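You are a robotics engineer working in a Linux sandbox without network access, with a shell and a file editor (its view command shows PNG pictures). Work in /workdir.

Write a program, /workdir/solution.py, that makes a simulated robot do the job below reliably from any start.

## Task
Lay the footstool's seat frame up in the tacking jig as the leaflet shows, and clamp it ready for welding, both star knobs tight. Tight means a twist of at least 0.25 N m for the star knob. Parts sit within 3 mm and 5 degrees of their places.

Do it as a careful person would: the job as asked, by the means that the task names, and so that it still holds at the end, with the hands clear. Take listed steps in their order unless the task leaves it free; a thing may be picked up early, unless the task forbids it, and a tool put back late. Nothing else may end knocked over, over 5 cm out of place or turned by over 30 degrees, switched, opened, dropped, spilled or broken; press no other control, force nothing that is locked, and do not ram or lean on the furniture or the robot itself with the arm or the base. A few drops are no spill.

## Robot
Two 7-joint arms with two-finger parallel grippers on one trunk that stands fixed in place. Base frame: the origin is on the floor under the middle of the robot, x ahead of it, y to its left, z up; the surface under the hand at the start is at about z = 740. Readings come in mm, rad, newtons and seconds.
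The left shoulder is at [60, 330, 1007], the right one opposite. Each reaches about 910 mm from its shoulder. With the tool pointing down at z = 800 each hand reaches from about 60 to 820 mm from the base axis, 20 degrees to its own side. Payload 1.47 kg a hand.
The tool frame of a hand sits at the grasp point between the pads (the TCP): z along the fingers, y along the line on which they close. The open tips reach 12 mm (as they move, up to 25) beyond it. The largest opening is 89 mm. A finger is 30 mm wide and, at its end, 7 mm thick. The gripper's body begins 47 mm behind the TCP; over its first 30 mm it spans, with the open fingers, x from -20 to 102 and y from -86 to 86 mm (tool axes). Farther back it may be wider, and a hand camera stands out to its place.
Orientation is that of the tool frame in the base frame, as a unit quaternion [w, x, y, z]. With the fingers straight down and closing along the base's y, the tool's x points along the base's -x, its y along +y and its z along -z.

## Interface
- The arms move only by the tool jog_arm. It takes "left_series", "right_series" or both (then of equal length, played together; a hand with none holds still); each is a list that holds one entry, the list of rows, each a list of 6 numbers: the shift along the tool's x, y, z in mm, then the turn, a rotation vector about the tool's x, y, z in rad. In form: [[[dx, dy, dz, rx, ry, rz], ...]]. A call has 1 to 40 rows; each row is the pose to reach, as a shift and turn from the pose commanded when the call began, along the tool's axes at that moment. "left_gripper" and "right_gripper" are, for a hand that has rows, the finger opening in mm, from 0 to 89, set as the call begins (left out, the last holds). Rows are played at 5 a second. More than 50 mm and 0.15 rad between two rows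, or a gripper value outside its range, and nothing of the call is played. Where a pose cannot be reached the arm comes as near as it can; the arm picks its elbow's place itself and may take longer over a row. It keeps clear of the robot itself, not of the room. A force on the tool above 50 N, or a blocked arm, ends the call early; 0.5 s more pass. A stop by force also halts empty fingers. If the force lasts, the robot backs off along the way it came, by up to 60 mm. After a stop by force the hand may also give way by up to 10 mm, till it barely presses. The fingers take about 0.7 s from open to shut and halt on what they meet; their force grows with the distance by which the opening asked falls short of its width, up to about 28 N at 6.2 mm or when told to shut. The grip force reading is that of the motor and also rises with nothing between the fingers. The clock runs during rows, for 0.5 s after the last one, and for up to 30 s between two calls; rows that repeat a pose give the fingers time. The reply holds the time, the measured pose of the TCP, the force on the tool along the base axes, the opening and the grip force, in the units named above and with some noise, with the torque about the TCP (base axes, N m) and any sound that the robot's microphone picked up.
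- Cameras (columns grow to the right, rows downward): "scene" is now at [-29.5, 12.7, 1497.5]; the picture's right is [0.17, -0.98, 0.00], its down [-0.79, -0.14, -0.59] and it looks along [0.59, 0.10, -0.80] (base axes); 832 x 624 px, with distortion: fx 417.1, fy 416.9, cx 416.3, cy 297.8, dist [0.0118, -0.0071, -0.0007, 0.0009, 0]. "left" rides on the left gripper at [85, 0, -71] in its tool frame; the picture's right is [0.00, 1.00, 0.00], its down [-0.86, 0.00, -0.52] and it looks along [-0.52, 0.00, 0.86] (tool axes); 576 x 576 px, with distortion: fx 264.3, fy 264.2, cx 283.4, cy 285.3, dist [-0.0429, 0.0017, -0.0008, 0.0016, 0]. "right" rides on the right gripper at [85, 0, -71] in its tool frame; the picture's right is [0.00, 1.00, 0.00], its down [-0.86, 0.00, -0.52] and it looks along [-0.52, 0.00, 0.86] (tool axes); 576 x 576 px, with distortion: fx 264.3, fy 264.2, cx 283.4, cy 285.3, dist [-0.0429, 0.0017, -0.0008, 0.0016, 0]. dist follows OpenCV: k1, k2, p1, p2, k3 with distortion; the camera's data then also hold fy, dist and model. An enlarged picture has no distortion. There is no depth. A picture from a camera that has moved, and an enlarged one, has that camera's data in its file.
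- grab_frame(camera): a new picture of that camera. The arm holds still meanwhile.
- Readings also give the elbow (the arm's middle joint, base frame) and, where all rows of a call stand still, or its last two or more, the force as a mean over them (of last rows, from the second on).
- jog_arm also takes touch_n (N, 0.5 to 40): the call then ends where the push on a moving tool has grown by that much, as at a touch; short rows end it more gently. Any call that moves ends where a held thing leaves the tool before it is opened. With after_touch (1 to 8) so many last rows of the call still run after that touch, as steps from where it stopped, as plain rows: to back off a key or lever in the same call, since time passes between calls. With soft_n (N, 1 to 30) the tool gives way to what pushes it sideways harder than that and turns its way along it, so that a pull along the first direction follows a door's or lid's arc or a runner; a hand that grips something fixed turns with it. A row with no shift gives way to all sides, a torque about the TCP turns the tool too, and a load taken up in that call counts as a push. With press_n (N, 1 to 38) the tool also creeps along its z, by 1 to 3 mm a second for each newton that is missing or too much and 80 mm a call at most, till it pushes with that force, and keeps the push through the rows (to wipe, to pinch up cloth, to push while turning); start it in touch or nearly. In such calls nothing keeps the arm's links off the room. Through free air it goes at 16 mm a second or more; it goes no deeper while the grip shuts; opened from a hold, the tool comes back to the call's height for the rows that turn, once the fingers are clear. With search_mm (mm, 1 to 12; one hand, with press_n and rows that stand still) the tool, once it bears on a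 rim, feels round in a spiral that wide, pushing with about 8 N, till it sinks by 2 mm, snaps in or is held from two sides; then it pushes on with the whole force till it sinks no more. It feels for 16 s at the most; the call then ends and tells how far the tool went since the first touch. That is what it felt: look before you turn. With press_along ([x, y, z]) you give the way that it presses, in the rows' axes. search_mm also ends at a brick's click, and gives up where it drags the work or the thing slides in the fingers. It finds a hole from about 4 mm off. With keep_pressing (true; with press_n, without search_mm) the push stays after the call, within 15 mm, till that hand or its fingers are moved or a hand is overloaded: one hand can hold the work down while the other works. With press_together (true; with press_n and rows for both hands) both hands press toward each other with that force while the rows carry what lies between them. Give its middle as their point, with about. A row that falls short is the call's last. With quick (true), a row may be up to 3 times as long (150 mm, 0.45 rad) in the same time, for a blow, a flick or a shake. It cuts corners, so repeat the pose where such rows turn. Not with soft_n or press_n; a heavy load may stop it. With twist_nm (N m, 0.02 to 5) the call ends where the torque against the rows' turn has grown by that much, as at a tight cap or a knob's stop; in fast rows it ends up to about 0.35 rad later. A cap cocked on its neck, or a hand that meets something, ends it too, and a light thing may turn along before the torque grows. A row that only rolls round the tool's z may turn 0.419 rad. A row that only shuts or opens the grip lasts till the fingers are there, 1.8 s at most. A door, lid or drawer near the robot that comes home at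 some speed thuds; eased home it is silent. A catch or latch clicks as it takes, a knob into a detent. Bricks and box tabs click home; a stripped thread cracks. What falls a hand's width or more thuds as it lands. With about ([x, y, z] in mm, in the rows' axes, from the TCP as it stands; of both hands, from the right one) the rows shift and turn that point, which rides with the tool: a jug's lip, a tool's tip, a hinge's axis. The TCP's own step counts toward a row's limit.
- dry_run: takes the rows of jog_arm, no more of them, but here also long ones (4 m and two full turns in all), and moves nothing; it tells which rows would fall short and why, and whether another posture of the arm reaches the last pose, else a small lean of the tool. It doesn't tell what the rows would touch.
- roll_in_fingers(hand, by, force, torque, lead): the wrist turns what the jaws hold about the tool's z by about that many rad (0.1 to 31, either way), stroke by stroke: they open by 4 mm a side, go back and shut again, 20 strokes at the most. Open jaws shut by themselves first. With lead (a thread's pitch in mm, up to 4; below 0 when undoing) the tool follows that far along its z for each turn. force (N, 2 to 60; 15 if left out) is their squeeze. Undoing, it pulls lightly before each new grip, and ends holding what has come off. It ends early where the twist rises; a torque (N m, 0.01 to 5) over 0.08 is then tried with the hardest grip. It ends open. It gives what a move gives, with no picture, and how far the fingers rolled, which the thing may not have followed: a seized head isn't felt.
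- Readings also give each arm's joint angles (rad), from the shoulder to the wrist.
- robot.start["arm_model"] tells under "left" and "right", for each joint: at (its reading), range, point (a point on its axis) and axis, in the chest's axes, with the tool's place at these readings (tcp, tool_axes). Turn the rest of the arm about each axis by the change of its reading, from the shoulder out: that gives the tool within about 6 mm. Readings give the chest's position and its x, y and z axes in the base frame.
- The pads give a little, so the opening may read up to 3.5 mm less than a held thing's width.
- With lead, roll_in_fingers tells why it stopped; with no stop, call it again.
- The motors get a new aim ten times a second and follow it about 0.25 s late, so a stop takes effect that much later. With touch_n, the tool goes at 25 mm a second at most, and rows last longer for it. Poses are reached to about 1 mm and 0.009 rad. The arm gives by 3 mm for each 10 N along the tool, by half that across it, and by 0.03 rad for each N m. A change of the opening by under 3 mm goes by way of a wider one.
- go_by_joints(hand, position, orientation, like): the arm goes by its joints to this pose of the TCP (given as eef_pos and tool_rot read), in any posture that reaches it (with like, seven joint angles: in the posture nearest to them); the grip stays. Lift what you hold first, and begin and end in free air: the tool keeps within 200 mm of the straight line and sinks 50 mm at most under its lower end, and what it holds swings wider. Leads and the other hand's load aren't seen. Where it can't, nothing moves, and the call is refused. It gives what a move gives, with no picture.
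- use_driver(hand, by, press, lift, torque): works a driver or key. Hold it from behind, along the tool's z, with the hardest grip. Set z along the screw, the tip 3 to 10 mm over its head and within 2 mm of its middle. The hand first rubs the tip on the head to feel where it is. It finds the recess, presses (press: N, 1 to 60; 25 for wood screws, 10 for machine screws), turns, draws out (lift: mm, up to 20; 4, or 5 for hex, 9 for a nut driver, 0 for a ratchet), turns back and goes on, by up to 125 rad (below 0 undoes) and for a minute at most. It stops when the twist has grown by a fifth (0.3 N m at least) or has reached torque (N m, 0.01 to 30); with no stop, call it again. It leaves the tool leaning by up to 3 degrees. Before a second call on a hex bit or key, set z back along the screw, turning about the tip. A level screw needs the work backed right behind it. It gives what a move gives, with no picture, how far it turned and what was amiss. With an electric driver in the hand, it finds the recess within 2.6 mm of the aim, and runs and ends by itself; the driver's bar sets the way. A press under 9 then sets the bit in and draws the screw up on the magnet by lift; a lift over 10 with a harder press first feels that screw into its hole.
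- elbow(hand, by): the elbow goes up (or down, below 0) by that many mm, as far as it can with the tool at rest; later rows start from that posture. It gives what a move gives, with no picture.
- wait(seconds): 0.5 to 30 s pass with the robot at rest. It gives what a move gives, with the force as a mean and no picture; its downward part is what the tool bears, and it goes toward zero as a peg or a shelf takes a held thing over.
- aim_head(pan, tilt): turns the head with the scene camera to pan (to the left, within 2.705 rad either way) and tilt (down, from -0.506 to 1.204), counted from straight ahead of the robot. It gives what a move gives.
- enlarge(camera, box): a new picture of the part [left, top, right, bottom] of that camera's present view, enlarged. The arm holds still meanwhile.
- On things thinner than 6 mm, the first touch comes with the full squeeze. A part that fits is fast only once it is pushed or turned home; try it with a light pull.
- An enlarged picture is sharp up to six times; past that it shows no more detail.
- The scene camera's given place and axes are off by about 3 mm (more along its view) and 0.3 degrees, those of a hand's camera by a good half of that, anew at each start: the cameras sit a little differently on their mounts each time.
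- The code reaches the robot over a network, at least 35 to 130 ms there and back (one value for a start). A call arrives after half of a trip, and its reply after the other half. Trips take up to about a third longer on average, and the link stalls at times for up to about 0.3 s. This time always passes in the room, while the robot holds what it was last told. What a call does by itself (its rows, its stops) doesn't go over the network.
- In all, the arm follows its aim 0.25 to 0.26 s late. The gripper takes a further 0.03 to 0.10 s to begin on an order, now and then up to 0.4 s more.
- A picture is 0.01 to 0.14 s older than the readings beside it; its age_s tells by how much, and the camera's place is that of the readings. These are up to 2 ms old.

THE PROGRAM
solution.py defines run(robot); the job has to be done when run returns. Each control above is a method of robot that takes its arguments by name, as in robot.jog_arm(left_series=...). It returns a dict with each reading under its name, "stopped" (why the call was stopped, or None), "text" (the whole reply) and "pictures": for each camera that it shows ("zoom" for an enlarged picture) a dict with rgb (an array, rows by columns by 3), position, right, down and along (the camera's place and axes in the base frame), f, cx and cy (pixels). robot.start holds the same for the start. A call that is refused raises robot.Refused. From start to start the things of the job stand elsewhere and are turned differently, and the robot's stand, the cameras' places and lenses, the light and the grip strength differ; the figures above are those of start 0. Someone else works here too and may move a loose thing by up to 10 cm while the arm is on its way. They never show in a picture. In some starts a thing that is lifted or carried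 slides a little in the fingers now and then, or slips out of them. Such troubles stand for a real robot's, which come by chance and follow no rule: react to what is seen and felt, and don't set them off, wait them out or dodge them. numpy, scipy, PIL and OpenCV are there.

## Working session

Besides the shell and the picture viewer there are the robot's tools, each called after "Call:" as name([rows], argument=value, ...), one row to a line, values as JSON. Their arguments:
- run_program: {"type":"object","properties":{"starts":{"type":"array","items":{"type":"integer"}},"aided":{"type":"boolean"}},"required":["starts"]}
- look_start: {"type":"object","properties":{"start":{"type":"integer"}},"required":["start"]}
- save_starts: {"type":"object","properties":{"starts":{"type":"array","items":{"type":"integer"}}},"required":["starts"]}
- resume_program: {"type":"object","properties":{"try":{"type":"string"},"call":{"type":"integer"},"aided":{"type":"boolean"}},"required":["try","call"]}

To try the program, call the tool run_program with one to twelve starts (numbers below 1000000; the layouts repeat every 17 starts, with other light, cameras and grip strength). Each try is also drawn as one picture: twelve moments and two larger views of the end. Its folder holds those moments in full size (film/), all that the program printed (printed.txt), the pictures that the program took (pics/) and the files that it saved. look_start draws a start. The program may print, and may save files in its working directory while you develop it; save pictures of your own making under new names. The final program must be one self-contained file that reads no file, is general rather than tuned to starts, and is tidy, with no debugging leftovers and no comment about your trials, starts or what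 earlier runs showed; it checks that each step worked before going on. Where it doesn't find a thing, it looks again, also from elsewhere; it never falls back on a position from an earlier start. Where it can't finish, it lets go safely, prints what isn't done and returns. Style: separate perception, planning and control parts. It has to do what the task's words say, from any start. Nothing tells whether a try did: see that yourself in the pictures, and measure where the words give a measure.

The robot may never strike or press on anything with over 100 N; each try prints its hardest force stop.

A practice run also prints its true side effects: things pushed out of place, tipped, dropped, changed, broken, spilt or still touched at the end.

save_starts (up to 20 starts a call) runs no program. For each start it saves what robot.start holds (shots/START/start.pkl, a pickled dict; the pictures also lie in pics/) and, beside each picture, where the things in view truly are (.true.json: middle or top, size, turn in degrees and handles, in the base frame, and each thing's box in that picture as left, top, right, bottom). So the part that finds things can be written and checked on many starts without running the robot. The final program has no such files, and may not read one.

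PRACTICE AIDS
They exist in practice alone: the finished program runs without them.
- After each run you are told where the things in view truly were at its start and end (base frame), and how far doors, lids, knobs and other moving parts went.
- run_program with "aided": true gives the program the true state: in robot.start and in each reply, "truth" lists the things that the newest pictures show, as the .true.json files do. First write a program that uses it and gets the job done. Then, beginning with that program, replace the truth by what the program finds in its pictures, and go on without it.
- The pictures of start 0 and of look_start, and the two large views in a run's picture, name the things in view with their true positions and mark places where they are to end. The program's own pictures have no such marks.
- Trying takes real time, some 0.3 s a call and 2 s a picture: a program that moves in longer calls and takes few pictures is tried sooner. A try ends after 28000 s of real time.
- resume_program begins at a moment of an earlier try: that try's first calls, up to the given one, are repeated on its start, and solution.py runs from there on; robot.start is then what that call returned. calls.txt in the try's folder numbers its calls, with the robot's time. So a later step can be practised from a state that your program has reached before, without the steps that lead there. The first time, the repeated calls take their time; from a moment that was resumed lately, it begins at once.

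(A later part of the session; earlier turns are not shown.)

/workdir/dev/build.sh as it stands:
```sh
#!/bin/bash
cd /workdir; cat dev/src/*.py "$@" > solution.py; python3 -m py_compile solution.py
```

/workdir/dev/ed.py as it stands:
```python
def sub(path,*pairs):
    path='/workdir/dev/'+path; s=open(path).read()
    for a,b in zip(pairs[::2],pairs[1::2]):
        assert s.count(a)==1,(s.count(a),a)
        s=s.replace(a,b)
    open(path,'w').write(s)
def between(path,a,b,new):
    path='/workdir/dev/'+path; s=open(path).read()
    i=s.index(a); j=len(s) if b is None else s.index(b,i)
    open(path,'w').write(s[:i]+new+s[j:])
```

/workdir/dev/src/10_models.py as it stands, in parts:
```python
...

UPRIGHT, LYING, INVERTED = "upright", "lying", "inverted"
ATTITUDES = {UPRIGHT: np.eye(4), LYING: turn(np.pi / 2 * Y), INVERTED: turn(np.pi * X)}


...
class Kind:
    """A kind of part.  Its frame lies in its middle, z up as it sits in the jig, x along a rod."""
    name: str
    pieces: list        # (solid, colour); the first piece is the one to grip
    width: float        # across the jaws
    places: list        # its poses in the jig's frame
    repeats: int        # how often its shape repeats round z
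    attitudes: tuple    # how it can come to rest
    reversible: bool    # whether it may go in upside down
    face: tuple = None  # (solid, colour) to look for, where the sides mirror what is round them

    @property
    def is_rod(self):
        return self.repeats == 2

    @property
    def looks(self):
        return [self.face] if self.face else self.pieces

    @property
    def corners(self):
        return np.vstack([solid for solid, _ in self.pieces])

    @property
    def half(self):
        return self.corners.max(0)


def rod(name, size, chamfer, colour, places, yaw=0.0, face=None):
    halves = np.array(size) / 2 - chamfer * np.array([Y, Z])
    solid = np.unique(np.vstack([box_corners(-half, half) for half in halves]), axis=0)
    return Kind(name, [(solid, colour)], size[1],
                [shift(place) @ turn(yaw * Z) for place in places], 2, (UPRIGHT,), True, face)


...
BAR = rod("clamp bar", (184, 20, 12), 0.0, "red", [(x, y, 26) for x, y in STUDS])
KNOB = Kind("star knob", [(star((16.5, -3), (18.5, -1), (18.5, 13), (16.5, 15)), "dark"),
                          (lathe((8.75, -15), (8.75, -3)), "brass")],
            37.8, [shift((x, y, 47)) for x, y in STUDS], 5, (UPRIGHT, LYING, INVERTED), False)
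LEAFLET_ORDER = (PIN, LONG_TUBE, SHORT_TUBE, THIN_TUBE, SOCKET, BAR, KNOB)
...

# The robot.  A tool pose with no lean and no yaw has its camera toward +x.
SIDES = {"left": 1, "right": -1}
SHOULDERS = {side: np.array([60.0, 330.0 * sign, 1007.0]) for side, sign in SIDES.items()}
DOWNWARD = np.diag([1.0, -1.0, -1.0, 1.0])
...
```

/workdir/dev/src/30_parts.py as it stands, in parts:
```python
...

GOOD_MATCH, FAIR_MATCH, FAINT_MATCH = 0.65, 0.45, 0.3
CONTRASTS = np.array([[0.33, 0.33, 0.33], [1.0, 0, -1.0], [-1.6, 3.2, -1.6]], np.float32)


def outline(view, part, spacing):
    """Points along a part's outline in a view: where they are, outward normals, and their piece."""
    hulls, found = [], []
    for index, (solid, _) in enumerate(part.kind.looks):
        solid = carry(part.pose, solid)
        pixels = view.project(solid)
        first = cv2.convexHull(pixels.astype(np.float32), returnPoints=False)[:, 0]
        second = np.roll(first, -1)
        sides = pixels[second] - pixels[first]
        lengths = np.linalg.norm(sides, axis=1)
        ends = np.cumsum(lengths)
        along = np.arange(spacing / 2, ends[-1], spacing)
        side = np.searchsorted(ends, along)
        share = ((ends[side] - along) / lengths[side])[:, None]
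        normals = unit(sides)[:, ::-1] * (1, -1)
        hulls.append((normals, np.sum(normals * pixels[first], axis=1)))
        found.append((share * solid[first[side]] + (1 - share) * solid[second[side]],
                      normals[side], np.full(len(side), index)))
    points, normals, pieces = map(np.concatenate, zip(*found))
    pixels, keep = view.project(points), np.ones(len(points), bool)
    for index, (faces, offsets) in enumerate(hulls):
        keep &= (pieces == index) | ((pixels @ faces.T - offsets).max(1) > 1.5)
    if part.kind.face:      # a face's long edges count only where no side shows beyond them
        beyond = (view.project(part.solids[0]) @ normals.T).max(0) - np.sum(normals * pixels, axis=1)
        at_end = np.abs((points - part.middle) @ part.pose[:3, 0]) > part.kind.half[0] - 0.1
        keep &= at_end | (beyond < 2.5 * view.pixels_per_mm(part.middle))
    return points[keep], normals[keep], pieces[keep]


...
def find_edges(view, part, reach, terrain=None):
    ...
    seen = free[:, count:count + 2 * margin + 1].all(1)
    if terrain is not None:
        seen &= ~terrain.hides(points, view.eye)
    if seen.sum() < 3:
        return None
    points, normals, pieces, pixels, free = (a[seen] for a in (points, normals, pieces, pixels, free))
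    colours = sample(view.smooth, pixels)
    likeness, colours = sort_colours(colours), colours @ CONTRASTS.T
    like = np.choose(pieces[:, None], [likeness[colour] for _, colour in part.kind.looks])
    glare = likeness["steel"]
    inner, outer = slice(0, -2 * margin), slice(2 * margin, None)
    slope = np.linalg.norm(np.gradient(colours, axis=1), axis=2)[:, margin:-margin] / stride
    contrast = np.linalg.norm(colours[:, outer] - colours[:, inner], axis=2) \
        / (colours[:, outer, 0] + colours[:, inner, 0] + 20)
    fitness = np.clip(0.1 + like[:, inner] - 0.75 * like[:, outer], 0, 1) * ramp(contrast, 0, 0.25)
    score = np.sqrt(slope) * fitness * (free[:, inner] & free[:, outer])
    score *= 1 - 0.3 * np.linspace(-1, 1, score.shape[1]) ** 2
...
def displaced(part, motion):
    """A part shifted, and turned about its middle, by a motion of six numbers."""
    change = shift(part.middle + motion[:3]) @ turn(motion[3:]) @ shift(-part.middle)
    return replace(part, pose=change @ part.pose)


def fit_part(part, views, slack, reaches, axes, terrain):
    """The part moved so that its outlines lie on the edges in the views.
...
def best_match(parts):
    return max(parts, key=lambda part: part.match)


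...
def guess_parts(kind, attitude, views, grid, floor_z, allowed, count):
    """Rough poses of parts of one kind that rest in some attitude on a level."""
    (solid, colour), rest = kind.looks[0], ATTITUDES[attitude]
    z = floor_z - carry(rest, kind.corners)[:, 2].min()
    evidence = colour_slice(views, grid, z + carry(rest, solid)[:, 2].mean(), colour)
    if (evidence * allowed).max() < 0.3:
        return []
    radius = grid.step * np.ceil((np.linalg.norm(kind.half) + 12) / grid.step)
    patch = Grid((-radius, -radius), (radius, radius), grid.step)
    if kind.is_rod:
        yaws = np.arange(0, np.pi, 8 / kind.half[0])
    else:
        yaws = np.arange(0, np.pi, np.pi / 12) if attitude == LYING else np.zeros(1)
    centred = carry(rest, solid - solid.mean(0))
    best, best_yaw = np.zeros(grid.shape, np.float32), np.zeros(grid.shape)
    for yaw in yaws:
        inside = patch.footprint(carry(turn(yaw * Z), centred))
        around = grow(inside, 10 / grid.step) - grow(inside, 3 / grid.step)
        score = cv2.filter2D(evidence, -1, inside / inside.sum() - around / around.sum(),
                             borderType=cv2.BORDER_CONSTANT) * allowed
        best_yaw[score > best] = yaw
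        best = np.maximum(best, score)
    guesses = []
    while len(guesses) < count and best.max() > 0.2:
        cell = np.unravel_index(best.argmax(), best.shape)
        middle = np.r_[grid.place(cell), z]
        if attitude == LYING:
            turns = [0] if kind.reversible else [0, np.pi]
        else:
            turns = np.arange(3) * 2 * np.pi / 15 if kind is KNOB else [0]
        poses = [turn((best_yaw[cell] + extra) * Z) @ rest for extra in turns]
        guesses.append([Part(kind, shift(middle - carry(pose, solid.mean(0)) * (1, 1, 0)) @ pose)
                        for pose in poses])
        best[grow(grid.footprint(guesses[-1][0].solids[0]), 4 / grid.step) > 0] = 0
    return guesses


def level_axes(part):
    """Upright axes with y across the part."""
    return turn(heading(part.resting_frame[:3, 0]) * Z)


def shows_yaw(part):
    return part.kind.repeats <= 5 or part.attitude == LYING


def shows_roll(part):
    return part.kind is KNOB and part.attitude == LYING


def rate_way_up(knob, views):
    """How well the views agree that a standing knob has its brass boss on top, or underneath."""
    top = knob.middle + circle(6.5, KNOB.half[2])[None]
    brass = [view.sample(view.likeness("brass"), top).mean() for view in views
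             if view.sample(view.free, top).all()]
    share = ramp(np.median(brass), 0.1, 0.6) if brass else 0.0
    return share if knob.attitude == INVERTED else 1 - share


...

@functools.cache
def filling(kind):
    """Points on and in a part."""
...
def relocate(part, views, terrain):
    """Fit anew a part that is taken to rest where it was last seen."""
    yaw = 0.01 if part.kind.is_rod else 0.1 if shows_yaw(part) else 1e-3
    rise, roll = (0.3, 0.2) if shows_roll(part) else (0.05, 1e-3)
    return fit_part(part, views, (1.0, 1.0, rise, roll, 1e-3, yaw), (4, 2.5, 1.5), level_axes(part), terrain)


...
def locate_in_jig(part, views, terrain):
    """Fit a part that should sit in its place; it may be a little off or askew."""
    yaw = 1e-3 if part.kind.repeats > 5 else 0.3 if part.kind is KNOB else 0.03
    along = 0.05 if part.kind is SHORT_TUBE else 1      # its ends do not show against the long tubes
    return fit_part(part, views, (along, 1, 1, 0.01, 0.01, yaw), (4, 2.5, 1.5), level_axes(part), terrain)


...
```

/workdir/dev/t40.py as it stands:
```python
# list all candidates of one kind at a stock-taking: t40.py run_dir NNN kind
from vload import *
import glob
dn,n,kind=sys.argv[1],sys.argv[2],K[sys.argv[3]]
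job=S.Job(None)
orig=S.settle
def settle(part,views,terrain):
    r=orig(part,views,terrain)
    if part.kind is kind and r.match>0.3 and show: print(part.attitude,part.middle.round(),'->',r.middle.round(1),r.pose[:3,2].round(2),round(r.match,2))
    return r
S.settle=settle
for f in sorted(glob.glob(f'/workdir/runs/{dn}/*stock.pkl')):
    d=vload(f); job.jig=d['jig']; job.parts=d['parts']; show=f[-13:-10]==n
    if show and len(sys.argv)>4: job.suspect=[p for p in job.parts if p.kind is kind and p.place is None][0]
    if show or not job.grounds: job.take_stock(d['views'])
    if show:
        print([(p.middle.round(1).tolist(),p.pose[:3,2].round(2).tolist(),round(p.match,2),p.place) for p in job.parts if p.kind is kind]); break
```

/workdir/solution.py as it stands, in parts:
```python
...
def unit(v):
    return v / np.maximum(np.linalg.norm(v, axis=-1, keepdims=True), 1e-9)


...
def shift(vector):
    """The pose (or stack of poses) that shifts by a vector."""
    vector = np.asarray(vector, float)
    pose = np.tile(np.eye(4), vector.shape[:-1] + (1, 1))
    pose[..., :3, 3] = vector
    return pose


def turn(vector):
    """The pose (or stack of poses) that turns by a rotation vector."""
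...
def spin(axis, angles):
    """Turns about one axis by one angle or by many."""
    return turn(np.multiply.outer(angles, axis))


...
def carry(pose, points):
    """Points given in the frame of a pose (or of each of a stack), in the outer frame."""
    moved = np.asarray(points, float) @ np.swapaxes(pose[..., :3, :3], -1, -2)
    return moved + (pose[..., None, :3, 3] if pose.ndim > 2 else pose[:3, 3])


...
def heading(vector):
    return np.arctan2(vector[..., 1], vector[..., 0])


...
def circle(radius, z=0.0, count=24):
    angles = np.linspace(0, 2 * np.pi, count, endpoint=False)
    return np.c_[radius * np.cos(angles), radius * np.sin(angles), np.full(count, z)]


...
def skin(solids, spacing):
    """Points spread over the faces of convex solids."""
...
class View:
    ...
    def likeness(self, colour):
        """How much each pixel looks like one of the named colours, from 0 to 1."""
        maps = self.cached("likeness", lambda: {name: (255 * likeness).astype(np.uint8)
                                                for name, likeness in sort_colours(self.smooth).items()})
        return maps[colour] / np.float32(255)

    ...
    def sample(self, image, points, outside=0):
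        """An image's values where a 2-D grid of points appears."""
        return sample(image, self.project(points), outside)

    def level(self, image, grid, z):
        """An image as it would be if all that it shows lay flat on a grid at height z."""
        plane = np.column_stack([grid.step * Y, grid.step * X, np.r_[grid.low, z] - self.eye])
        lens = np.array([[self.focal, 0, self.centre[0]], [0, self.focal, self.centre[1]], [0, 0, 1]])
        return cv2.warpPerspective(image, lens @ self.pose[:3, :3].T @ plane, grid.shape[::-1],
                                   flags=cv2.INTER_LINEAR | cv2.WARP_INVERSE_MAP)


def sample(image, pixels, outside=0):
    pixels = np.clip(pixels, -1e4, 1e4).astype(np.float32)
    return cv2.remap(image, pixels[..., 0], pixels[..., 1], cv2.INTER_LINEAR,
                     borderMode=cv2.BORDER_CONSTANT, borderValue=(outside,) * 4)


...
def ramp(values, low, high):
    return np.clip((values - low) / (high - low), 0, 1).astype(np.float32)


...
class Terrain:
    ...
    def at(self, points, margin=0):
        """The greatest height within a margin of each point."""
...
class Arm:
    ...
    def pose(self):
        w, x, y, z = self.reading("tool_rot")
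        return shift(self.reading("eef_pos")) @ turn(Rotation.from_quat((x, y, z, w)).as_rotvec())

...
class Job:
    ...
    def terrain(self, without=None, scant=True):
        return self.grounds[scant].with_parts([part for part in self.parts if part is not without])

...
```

View /tmp/b.png

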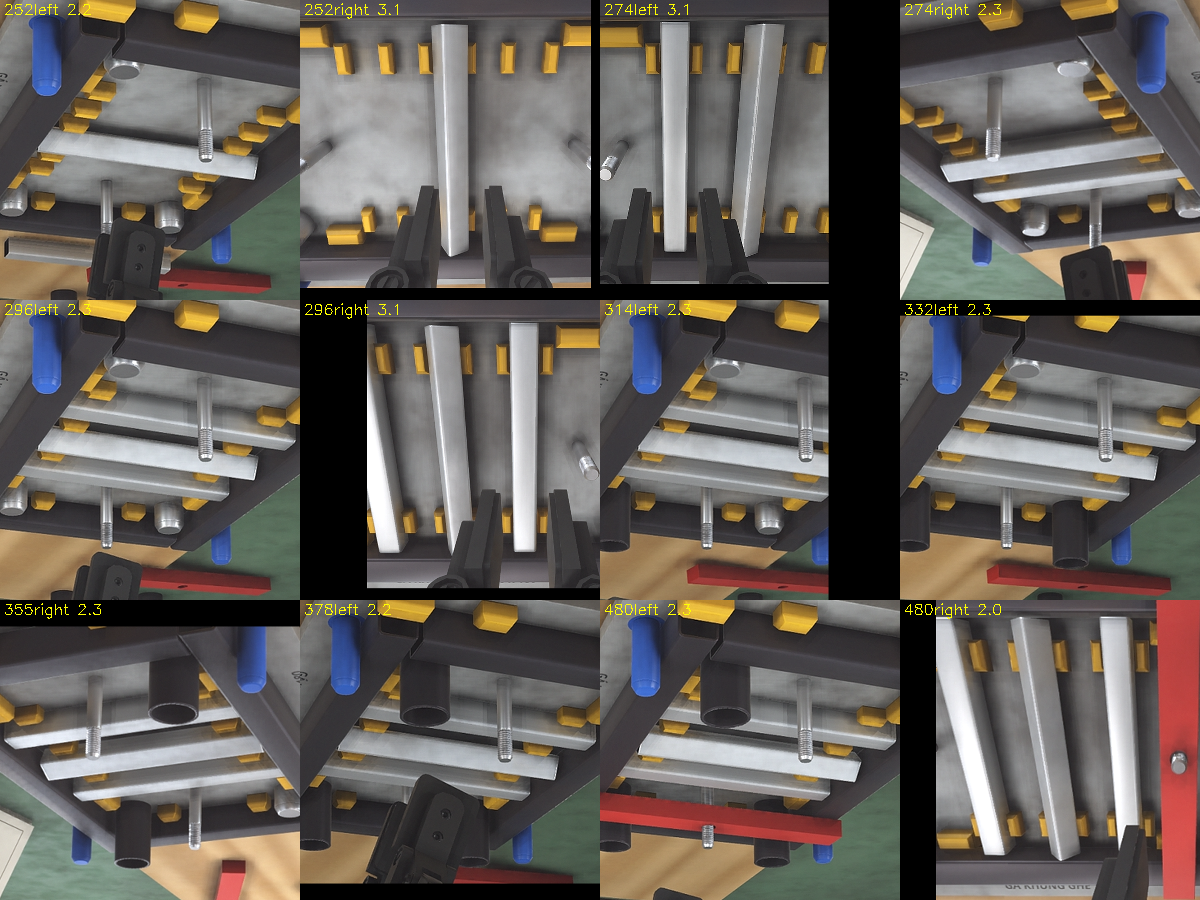

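```bash
cd /workdir && cat dev/src/25_terrain.py | sed -n 1,75p; grep -n "def sort_colours" -A22 dev/src/20_views.py; cat dev/log.py; cat dev/ed.py
```

```text
# =============================================================================
# Perception: the lie of the land
# =============================================================================

class Terrain:
    """A map of heights over the bench in 1 mm cells; all below a height counts as solid."""

    def __init__(self, grid, heights):
        self.grid, self.heights = grid, heights
        self._widened = {0: heights}

    def with_solids(self, solids):
        heights = self.heights.copy()
        for corners in solids:
            cells = self.grid.cells(corners)
            low = np.clip(cells.min(0).astype(int) - 1, 0, None)
            window = heights[low[0]:max(int(cells[:, 0].max()) + 2, 0),
                             low[1]:max(int(cells[:, 1].max()) + 2, 0)]
            if window.size:
                patch = Grid(self.grid.place(low), self.grid.place(low + window.shape - 1), self.grid.step)
                np.maximum(window, patch.footprint(corners) * np.float32(corners[:, 2].max()), out=window)
        return Terrain(self.grid, heights)

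    def with_parts(self, parts):
        return self.with_solids([solid for part in parts for solid in part.solids])

    def at(self, points, margin=0):
        """The greatest height within a margin of each point."""
        if margin not in self._widened:
            coarse = 1 if margin < 8 else 3
            pooled = cv2.dilate(self.heights, np.ones((coarse, coarse), np.uint8))
            pooled = grow(pooled[coarse // 2::coarse, coarse // 2::coarse], margin / coarse)
            self._widened[margin] = np.pad(pooled.repeat(coarse, 0).repeat(coarse, 1), (0, 3), "edge")
        return self._look_up(self._widened[margin], points)

    def brink(self, points):
        """How near points are to the bench's edge: 1 at it or beyond it, 0 well inside."""
        return ramp(self._look_up(self._inland, points), 140, 0)

    def _inland(self):
        return cv2.distanceTransform((self.heights > 0).astype(np.uint8), cv2.DIST_L2, 3)

    def _look_up(self, image, points):
        cells = np.clip(self.grid.cells(points) + 0.5, 0, np.subtract(self.grid.shape, 1)).astype(np.int32)
        return image[cells[..., 0], cells[..., 1]]

    def hides(self, points, eye):
        """Which points cannot be seen from an eye."""
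        steps = np.array([4, 7, 11, 16, 22, 29, 37, 46, 56, 67, 79, 92])[:, None]
        rays = points[:, None] + unit(eye - points)[:, None] * steps
        return (rays[..., 2] < self.at(rays) - 0.5).any(1)


def work_area(jig, step):
    return Grid(jig[:3, 3] - (360, 660, 0), jig[:3, 3] + (400, 660, 0), step)


def find_bench(views, jig):
    """The bench's top as a thin solid: the rectangle round the green that all views agree on."""
    grid = work_area(jig, 2.0)
    green = (colour_slice(views, grid, BENCH_Z, "green") > 0.5).astype(np.uint8)
    green = cv2.morphologyEx(green, cv2.MORPH_OPEN, disc(3)) | grid.footprint(carry(jig, BOARD_SOLID))
    labels = cv2.connectedComponents(grow(green, 4))[1]
    green &= labels == labels[tuple(grid.cells(jig[:3, 3]).astype(int))]
    corners = cv2.boxPoints(cv2.minAreaRect(grid.place(np.argwhere(green)).astype(np.float32)))
    return np.c_[corners, np.full(4, BENCH_Z)]


def strange_pixels(view, jig, bench, parts):
    """Masks of what a view shows that is neither bench, board nor floor, and of where it can tell."""
    board, *fixtures = (carry(jig, solid) for solid in JIG_SOLIDS)
    plain = (view.likeness("green") > 0.4) \
165:def sort_colours(colour):
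166-    warmth, greenness = tints(colour)
167-    value = colour.mean(-1)
168-    neutral = ramp(np.abs(warmth - 0.05), 0.33, 0.22) * ramp(greenness, 0.08, 0.03)
169-    unlike_floor = ramp(greenness + value / 1000, 0.065, 0.03)
170-    shaded = ramp(value, 75, 55) * ramp(warmth, 0.15, 0.05)      # blue looks black between the fingers
171-    return {"blue": np.maximum(ramp(-warmth, 0.25, 0.55), 0.2 * shaded),
172-            "red": ramp(-greenness, 0.12, 0.28) * ramp(warmth, 0.2, 0.45),
173-            "dark": neutral * ramp(value + 500 * greenness, 125, 85) * (0.75 + 0.25 * unlike_floor),
174-            "steel": neutral * ramp(greenness, -0.06, -0.03)
175-            * (0.6 * ramp(value, 50, 105) + 0.4 * ramp(value, 105, 220)),
176-            "chrome": ramp(np.abs(warmth - 0.2), 0.5, 0.35) * ramp(value, 30, 60),
177-            "brass": ramp(warmth, 0.3, 0.7) * ramp(greenness, -0.1, 0),
178-            "wood": ramp(warmth, 0.22, 0.34) * ramp(greenness, -0.06, -0.01),
179-            "green": ramp(greenness, 0.04, 0.09) * ramp(warmth, 0.4, 0.25),
180-            "white": ramp(value, 130, 150) * ramp(np.abs(warmth), 0.4, 0.3)}
181-
182-
183-def find_jig(view):
184-    """The jig's pose to a few mm, from its pattern of yellow stops on grey; or None."""
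185-    grid = Grid((150, -600), (1050, 600), 3.0)
186-    colour = view.level(view.colour, grid, PLATE_Z + STOP_HEIGHT / 2)
187-    warmth = tints(colour)[0]


# ---- development logging (not part of the final program)
import pickle, time as _time, os as _os
_T0=_time.time(); _N=[0]; _LOG=open('log.txt','w'); _RIG=[None]
def _p(*a):
    print(f"[{_N[0]} {_RIG[0].readings['time_s'] if _RIG[0] else 0:.0f}]",*a,file=_LOG,flush=True)
def _r(a,n=1): return np.round(np.asarray(a,float),n).tolist()
_SEEN={'time_s','stopped','text','pictures','chest position','chest axes','head pan, tilt','fingers rolled','strokes'}
_call=Rig.call
def call(self,control,**o):
    _RIG[0]=self; _N[0]+=1
    r=_call(self,control,**o)
    side=o.get('hand') or ('left' if 'left_series' in o else 'right')
    if control in('roll_in_fingers',) or 'search_mm' in o: _p('  ROLL' if 'hand' in o else '  SEARCH',r[side+'_eef_pos'],r.get('fingers rolled') or r.get(f'the {side} tool went since the first touch'),(r['stopped'] or '').split('hand): ')[-1][:70])
    elif r['stopped'] and 'as much as was asked' not in r['stopped'] or any('out of reach' in k for k in r): _p('  stop:',(r['stopped'] or [k for k in r if 'reach' in k][0]).replace('the force on the tool changed by as much as was asked','touch').replace('the commanded pose','cmd')[:150],_r(r[side+'_eef_pos']),'F',r[side+'_contact_force'],'w',r[side+'_gripper_width'])
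    for k in r:
        if k not in _SEEN and not k.startswith(('left','right','the left','the right','stopped in row')) and 'cx and cy' not in k: _p('  key',k,str(r[k])[:150])
    return r
Rig.call=call
def _draw(part,views,tag):
    ims=[]
    for v in views[:6]:
        px=v.project(carry(part.pose,part.kind.corners)); sc=v.pixels_per_mm(part.middle)
        lo,hi=np.clip(px.min(0)-14*sc,0,v.size),np.clip(px.max(0)+14*sc,0,v.size); w=(hi-lo).max()
        if w<5: continue
        o=(lo+hi)/2-w/2; k=400/w
        im=cv2.warpAffine(np.clip(v.colour*1.3,0,255).astype(np.uint8),np.array([[k,0,-k*o[0]],[0,k,-k*o[1]]]),(400,400),flags=cv2.INTER_CUBIC)
        e=find_edges(v,part,1.5)
        if e is not None:
            for p,q,s in zip((v.project(e.points)-o)*k,(v.project(e.points+e.planes*e.gaps[:,None])-o)*k,e.strength):
                cv2.circle(im,tuple(np.round(q).astype(int)),1,(int(255*(1-s)),int(255*s),0),-1)
                cv2.circle(im,tuple(np.round(p).astype(int)),0,(255,255,255),-1)
        cv2.putText(im,f'{_N[0]} {tag} {part.match:.2f}',(4,18),0,.55,(255,255,0),2); ims.append(im)
    if ims: cv2.imwrite(f'd{_N[0]:03d}_{tag}.jpg',np.hstack(ims)[...,::-1])
def _pk(v): return dict(name=[n for n,c in _RIG[0].cameras.items() if c is v.camera][0],rgb=cv2.imencode('.png',v.rgb)[1],f=v.focal,cx=v.centre[0]+.5,cy=v.centre[1]+.5,position=v.given[:3,3],right=v.given[:3,0],down=v.given[:3,1],along=v.given[:3,2],tool=v.tool,blockers=v.blockers)
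def _dump(tag,views,**more):
    j=_JOB[0]
    pickle.dump(dict(views=[_pk(v) for v in views],cams={n:vars(c) for n,c in _RIG[0].cameras.items()},jig=j.jig,parts=[(p.kind.name,p.pose,p.place) for p in j.parts],**more),open(f'v{_N[0]:03d}_{tag}.pkl','wb'))
_JOB=[None]; _QUIET=[False]
def _wrapfit(name,tag):
    f=globals()[name]
    def g(part,*a,**k):
        r=f(part,*a,**k); views=[x for x in a if isinstance(x,list)][0]
        if not _QUIET[0]:
            ax=a[0] if tag=='hand' else np.eye(4)
            _p(f'  {tag} m{r.match:.2f} d',_r((r.middle-part.middle)@ax[:3,:3]),'deg',_r(np.degrees(rotation_vector(r.pose@inverse(part.pose))@ax[:3,:3])))
            _draw(r,views,tag); _dump(tag,views,kind=part.kind.name,guess=part.pose,fit=r.pose,tool=ax)
        return r
    globals()[name]=g
for _n,_t in (('relocate','loose'),('locate_in_hand','hand'),('locate_in_jig','seat')): _wrapfit(_n,_t)
def _wrap(cls,name,before=None,after=None):
    f=getattr(cls,name)
    def g(self,*a,**k):
        if before: before(self,*a,**k)
        r=f(self,*a,**k)
        if after: after(self,r,*a,**k)
        return r
    setattr(cls,name,g)
_lean=lambda t:int(round(np.degrees(angle_between(t[:3,2],-Z))))
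def _stock0(j,views): _JOB[0]=j; _QUIET[0]=True; _dump('stock',views); j._old=list(j.parts)
def _stock1(j,r,views):
    _QUIET[0]=False
    _p('STOCK',len(j.parts),'placed',sum(p.place is not None for p in j.parts),'jig',_r(j.jig[:3,3],2),'real',round(_time.time()-_T0))
    for p in j.parts:
        if j._old and not any(o.kind is p.kind and np.linalg.norm(o.middle-p.middle)<2 and o.place==p.place for o in j._old): _p('   new',p.kind.name,_r(p.middle),'yaw',_r(np.degrees(heading(p.pose[:3,0])),0),'z axis',_r(p.pose[:3,2],2),'m',round(p.match,2),p.place)
_wrap(Job,'take_stock',_stock0,_stock1)
_wrap(Job,'carry_out',lambda j,m:_p('SLIDE',m.part.kind.name,_r(m.part.middle,0),'>',_r(m.target[:3,3],0),_r(np.degrees([heading(m.part.pose[:3,0]),heading(m.target[:3,0])]),0),m.side,_lean(m.path[0])) if isinstance(m,Slide) else _p('MOVE',m.part.kind.name,m.part.attitude,_r(m.part.middle,0),'>',m.place,m.side,f'c{m.cost:.1f} lean {_lean(m.pick)}/{_lean(m.target@inverse(m.held))} open {m.opening}'))
_wrap(Planner,'carry_on',None,lambda p,r,m:_p('  CARRY ON',r and (r.place,_r(r.target[:3,3],0),round(r.cost,1),_lean(r.release))))
_pl=plan_lift
def plan_lift(side,tool,*a):
    r=_pl(side,tool,*a)
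    if len(r)>1: _p('  inward',_r((r[1]-tool)[:3,3],0))
    return r
_wrap(Arm,'feel',None,lambda a,r,tool,force,gently=0:(gently or r) and _p('  feel',r,'err',_r((a.pose-tool)[:3,3]),f'{force:.0f}N'))
_wrap(Arm,'set_grip',None,lambda a,r,o:o==0 and _p('  grip',a.opening,a.reading('finger_force'),'F',a.reading('contact_force')))
_ti=Trouble.__init__
def _tinit(self,m): _ti(self,m); _p('TROUBLE',m[:100],[a.opening for a in _RIG[0].arms.values()])
Trouble.__init__=_tinit
MAX_SETBACKS=9
_run=run
def run(robot):
    _run(robot); import resource; _p('END real',round(_time.time()-_T0),'cpu',round(_time.process_time()),'rss',resource.getrusage(resource.RUSAGE_SELF).ru_maxrss//1024)
def sub(path,*pairs):
    path='/workdir/dev/'+path; s=open(path).read()
    for a,b in zip(pairs[::2],pairs[1::2]):
        assert s.count(a)==1,(s.count(a),a)
        s=s.replace(a,b)
    open(path,'w').write(s)
def between(path,a,b,new):
    path='/workdir/dev/'+path; s=open(path).read()
    i=s.index(a); j=len(s) if b is None else s.index(b,i)
    open(path,'w').write(s[:i]+new+s[j:])
```

```bash
cd /workdir && rm -rf dev/old_src_ctx9 && cp -r dev/src dev/old_src_ctx9 && cp solution.py dev/sol_ctx9.py && rm -rf runs/023_*/pics && cd dev && python3 - <<'E'
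from ed import *
sub('src/10_models.py',
'''UPRIGHT, LYING, INVERTED = "upright", "lying", "inverted"
ATTITUDES = {UPRIGHT: np.eye(4), LYING: turn(np.pi / 2 * Y), INVERTED: turn(np.pi * X)}
''','''UPRIGHT, LYING, INVERTED, LEANING, EDGEWISE = "upright", "lying", "inverted", "leaning", "edgewise"
ATTITUDES = {UPRIGHT: np.eye(4), LYING: turn(np.pi / 2 * Y), INVERTED: turn(np.pi * X),
             LEANING: turn(1.0 * Y),            # a knob on its boss and its rim; it counts as lying
             EDGEWISE: turn(np.pi / 2 * X)}     # a bar on its narrow side
''',
'''    @property
    def looks(self):
        return [self.face] if self.face else self.pieces

''','',
'''def rod(name, size, chamfer, colour, places, yaw=0.0, face=None):''',
'''def rod(name, size, chamfer, colour, places, yaw=0.0, face=None):''',
'''    return Kind(name, [(solid, colour)], size[1],
                [shift(place) @ turn(yaw * Z) for place in places], 2, (UPRIGHT,), True, face)''',
'''    return Kind(name, [(solid, colour)], size[1], [shift(place) @ turn(yaw * Z) for place in places], 2,
                (UPRIGHT,) if size[1] == size[2] else (UPRIGHT, EDGEWISE), True, face)''',
'''5, (UPRIGHT, LYING, INVERTED), False)''','''5, (UPRIGHT, LYING, LEANING, INVERTED), False)''')
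between('src/10_models.py','''    @property
    def attitude(self):''','''

# The robot.''','''    @property
    def shows_face(self):
        return self.kind.face is not None and abs(self.pose[2, 1]) < 0.5

    @property
    def looks(self):
        return [self.kind.face] if self.shows_face else self.kind.pieces

    @property
    def attitude(self):
        if abs(self.pose[2, 2]) < 0.7:
            return EDGEWISE if self.kind is BAR else UPRIGHT if self.kind.is_rod else LYING
        return UPRIGHT if self.pose[2, 2] > 0 or self.kind.reversible else INVERTED

    @property
    def resting_frame(self):
        """A frame in its middle with z upward; if it lies, with x along it and y level."""
        if not (self.kind.is_rod or self.attitude == LYING):
            return self.pose if self.pose[2, 2] > 0 else self.pose @ ATTITUDES[INVERTED]
        axis = self.pose[:3, 0 if self.kind.is_rod else 2]
        return shift(self.middle) @ turn(heading(axis) * Z) @ turn(-np.arcsin(axis[2]) * Y)
''')
sub('src/30_parts.py',
'enumerate(part.kind.looks)','enumerate(part.looks)',
'if part.kind.face:      #','if part.shows_face:     #',
'for _, colour in part.kind.looks]','for _, colour in part.looks]',
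'''    (solid, colour), rest = kind.looks[0], ATTITUDES[attitude]
''','''    (solid, colour), rest = kind.face or kind.pieces[0], ATTITUDES[attitude]
    lies = attitude in (LYING, LEANING)
''',
'np.pi / 12) if attitude == LYING else','np.pi / 12) if lies else',
'''        if attitude == LYING:
            turns = [0] if kind.reversible else [0, np.pi]
''','''        if lies:
            turns = [0] if kind.reversible else np.arange(0, 2 * np.pi, np.pi / (1 + (attitude == LEANING)))
''')
between('src/30_parts.py','def rate_way_up','@functools.cache\ndef filling','''def rate_boss(knob, views):
    """How well the views agree on a knob's brass boss: not on top if it stands, else where it should be."""
    upright = knob.attitude == UPRIGHT
    spot = carry(knob.pose, circle(6.5, KNOB.half[2] if upright else 2 - KNOB.half[2]))[None]
    brass = [view.sample(view.likeness("brass"), spot).mean() for view in views
             if view.sample(view.free, spot).all()
             and (upright or unit(view.eye - knob.middle) @ knob.pose[:3, 2] < 0.3)]
    if not brass:
        return 1.0
    return 1 - ramp(np.median(brass), 0.1, 0.6) if upright else ramp(np.median(brass), 0.1, 0.6)


def credited(part, views, terrain):
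    """A fitted part, with less of a match if it is sunk in something or, a knob, the wrong way round."""
    points = carry(part.pose, skin([part.kind.corners], 8.0))
    credit = ramp(np.mean(terrain.at(points) > points[:, 2] + 3), 0.6, 0.3)
    if part.kind is KNOB:
        credit *= 0.5 + 0.5 * rate_boss(part, views)
    return replace(part, match=part.match * credit)


def or_askew(flat, views, slack, terrain):
    """A fit of a part that lies flat; or, if it suits the views clearly better, one propped up or rolled."""
    kind, axes = flat.kind, level_axes(flat)
    tilts = [(0, 0, 0)]         # (rise, roll, pitch)
    if kind.is_rod and flat.match < 0.85:
        tilts += [(10, 0, sign * 10 / kind.half[0]) for sign in (-1, 1)]
        tilts += [(kind.width / 4, np.pi / 4, 0)] * (kind is not BAR)
    elif flat.match < 0.75:
        tilts += [(4, 0, -0.5), (4, 0, 0.5)]
    slack = np.maximum(slack, (0, 5, 4, 0, 0.15, 0))
    fits = [fit_part(displaced(flat, np.r_[rise * Z, axes[:3, :2] @ angles]), views, slack,
                     (6, 4, 3, 2, 1.5), axes, terrain) for rise, *angles in tilts]
    best = best_match(credited(fit, views, terrain) for fit in fits)
    return best_match([flat, replace(best, match=best.match - ASKEW_DOUBT)])


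def settle(part, views, terrain):
    """Fit a part that lies about."""
    def fit_from(motions, reaches):
        fits = [fit_part(replace(part, pose=part.pose @ motion), views, slack, reaches, axes, terrain)
                for motion in motions]
        return best_match(credited(fit, views, terrain) for fit in fits)

    kind, axes = part.kind, level_axes(part)
    rise, roll, spins = (0.7, 0.3, (0, -0.42, 0.42)) if shows_roll(part) else (0.05, 1e-3, (0,))
    slack = (5, 5, rise, roll, 1e-3, 0.2 if shows_yaw(part) else 1e-3)
    flat = fit_from(spin(Z, spins), (6, 4, 2.5, 1.5))
    if kind.is_rod and 0.25 < flat.match < 0.75:      # it may have caught on the edge of a shadow
        asides = shift(np.outer((0, -3.5, 3.5, -7, 7), axes[:3, 1] @ part.pose[:3, :3]))
        flat = best_match([flat, fit_from(asides, (3, 2.5, 2, 1.5))])
    propped = np.ptp(terrain.at(carry(flat.pose, skin([kind.corners], 8.0)), 3)) > 3
    if 0.2 < flat.match < 0.93 and propped and (kind.is_rod or part.attitude == LYING):
        return or_askew(flat, views, slack, terrain)
    return flat


''')
sub('src/30_parts.py',
'''GOOD_MATCH, FAIR_MATCH, FAINT_MATCH = 0.65, 0.45, 0.3
''','''GOOD_MATCH, FAIR_MATCH, FAINT_MATCH = 0.65, 0.45, 0.3
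ASKEW_DOUBT = 0.06      # taken off the match of a part that is fitted as lying askew
''',
'''    return fit_part(part, views, (1.0, 1.0, rise, roll, 1e-3, yaw), (4, 2.5, 1.5), level_axes(part), terrain)
''','''    seen = fit_part(part, views, (1.0, 1.0, rise, roll, 1e-3, yaw), (4, 2.5, 1.5), level_axes(part), terrain)
    return credited(seen, views, terrain)
''',
'''    """Fit a part that should sit in its place; it may be a little off or askew."""''',
'''    """Fit a part that should sit in its place; it may be a little off, and a rod may have stuck."""''',
'''    return fit_part(part, views, (along, 1, 1, 0.01, 0.01, yaw), (4, 2.5, 1.5), level_axes(part), terrain)
''','''    slack = (along, 1, 1, 0.01, 0.01, yaw)
    seen = fit_part(part, views, slack, (4, 2.5, 1.5), level_axes(part), terrain)
    return or_askew(seen, views, slack, terrain) if part.kind.is_rod and seen.match < 0.85 else seen
''')
E
grep -n "looks\|rate_way_up\|fit_from" src/*.py; cd .. && bash dev/build.sh && cd dev && time python3 t40.py 023_start112 046 'star knob' | awk '$NF>0.5'; python3 t40.py 023_start112 592 'star knob' s | awk '$NF>0.42'; python3 t40.py 023_start113 417 'clamp bar'; python3 t40.py 023_start113 417 'thin tube';python3 t40.py 023_start113 460 'thin tube'; python3 t40.py 023_start113 509 'thin tube'
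```

```text
src/10_models.py:116:    def looks(self):
src/20_views.py:81:        """How much each pixel looks like one of the named colours, from 0 to 1."""
src/20_views.py:170:    shaded = ramp(value, 75, 55) * ramp(warmth, 0.15, 0.05)      # blue looks black between the fingers
src/30_parts.py:15:    for index, (solid, _) in enumerate(part.looks):
src/30_parts.py:76:    like = np.choose(pieces[:, None], [likeness[colour] for _, colour in part.looks])
src/30_parts.py:243:    def fit_from(motions, reaches):
src/30_parts.py:251:    flat = fit_from(spin(Z, spins), (6, 4, 2.5, 1.5))
src/30_parts.py:254:        flat = best_match([flat, fit_from(asides, (3, 2.5, 2, 1.5))])
upright [ 838. -430.  755.] -> [ 838.4 -429.4  755. ] [0. 0. 1.] 0.77
upright [ 838. -430.  755.] -> [ 839.  -430.1  755. ] [0. 0. 1.] 0.82
upright [ 838. -430.  755.] -> [ 839. -430.  755.] [ 0. -0.  1.] 0.81
lying [ 837. -435.  758.] -> [ 838.3 -433.1  757.8] [0.14 0.61 0.78] 0.62
lying [569. 454. 758.] -> [568.1 452.2 757.9] [-0.04  1.   -0.02] 0.94
lying [ 842. -449.  758.] -> [ 842.1 -434.1  755.1] [-0.4   0.67  0.62] 0.7
lying [ 833. -441.  758.] -> [ 835.8 -427.6  760.3] [ 0.23 -0.4   0.89] 0.56
lying [ 835. -435.  755.] -> [ 837.8 -432.4  758. ] [-0.13  0.63  0.76] 0.63
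lying [ 842. -433.  755.] -> [ 844.5 -433.   755.2] [-0.72  0.44  0.54] 0.75
lying [ 840. -426.  755.] -> [ 843.3 -429.1  753.8] [-0.56 -0.23  0.8 ] 0.71
lying [ 833. -428.  755.] -> [ 837.8 -429.5  756.7] [ 0.21 -0.09  0.97] 0.76
upright [ 828. -428.  765.] -> [ 833.9 -428.1  765. ] [ 0. -0.  1.] 0.57
upright [ 828. -428.  765.] -> [ 834.1 -428.4  765. ] [0. 0. 1.] 0.65
upright [ 828. -428.  765.] -> [ 834.3 -428.6  765. ] [0. 0. 1.] 0.64
lying [ 825. -430.  765.] -> [ 837.1 -431.5  758.8] [0.22 0.39 0.89] 0.69
lying [ 832. -428.  765.] -> [ 844.1 -431.1  754.2] [-0.69  0.13  0.72] 0.73
lying [ 830. -421.  765.] -> [ 839.5 -427.3  758.6] [-0.24 -0.41  0.88] 0.61
lying [ 823. -423.  765.] -> [ 835.7 -428.7  759. ] [ 0.16 -0.12  0.98] 0.67
[([568.1, 452.2, 757.9], [-0.04, 1.0, -0.02], np.float32(0.94), None), ([839.0, -430.1, 755.0], [0.0, 0.0, 1.0], np.float32(0.82), None)]
lying [ 898. -170.  755.] -> [ 898.8 -174.5  757.9] [-0.82  0.15  0.56] 0.43
upright [ 678. -308.  765.] -> [ 678.2 -307.9  765. ] [-0. -0.  1.] 0.53
upright [ 678. -308.  765.] -> [ 678.2 -307.9  765. ] [ 0. -0.  1.] 0.49
upright [ 678. -308.  765.] -> [ 678.2 -307.8  765. ] [-0. -0.  1.] 0.52
lying [ 679. -303.  765.] -> [ 679.2 -303.2  766.1] [-0.14 -0.82  0.55] 0.86
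[([690.2, -88.0, 812.1], [-0.0, 0.0, 1.0], 0.69, 0), ([679.2, -303.2, 766.1], [-0.14, -0.82, 0.55], np.float32(0.86), None)]
edgewise [698. 263. 760.] -> [697.6 262.2 760. ] [ 0.71 -0.7   0.  ] 0.98
[([792.9, -314.6, 754.0], [0.09, -0.02, 1.0], np.float32(0.97), None), ([697.6, 262.2, 760.0], [0.71, -0.7, 0.0], np.float32(0.98), None)]
upright [ 875. -182.  748.] -> [ 879.6 -181.5  747.5] [-0. -0.  1.] 0.43
upright [640. -10. 774.] -> [638.8 -11.1 775.9] [ 0.   -0.71  0.71] 0.85
[([640.1, -54.7, 773.7], [0.0, 0.0, 1.0], 1.0, 0), ([640.1, 35.3, 773.7], [0.0, 0.0, 1.0], 1.0, 2), ([638.8, -11.1, 775.9], [0.0, -0.71, 0.71], np.float32(0.85), None)]
upright [ 878. -185.  748.] -> [ 878.7 -181.9  747.5] [ 0. -0.  1.] 0.37
upright [640. -10. 774.] -> [639.5 -10.5 776.1] [-0.    0.71  0.71] 0.91
upright [628. -10. 784.] -> [639.5 -10.5 776.2] [-0.    0.71  0.71] 0.91
[([640.1, -54.7, 773.7], [0.0, 0.0, 1.0], 1.0, 0), ([640.1, 35.3, 773.7], [0.0, 0.0, 1.0], 1.0, 2), ([639.5, -10.5, 776.2], [-0.0, 0.71, 0.71], np.float32(0.91), None)]
upright [943. 640. 748.] -> [947.8 638.3 747.5] [-0. -0.  1.] 0.31
upright [ 875. -182.  748.] -> [ 871.4 -183.7  747.5] [ 0. -0.  1.] 0.32
upright [640. -10. 774.] -> [639.2 -10.5 776.2] [ 0.   -0.71  0.71] 0.91
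[([640.1, -54.7, 773.7], [0.0, 0.0, 1.0], 1.0, 0), ([640.1, 35.3, 773.7], [0.0, 0.0, 1.0], 1.0, 2), ([639.2, -10.5, 776.2], [0.0, -0.71, 0.71], np.float32(0.91), None)]
real	0m25.265s
user	0m25.722s
sys	0m0.344s
```

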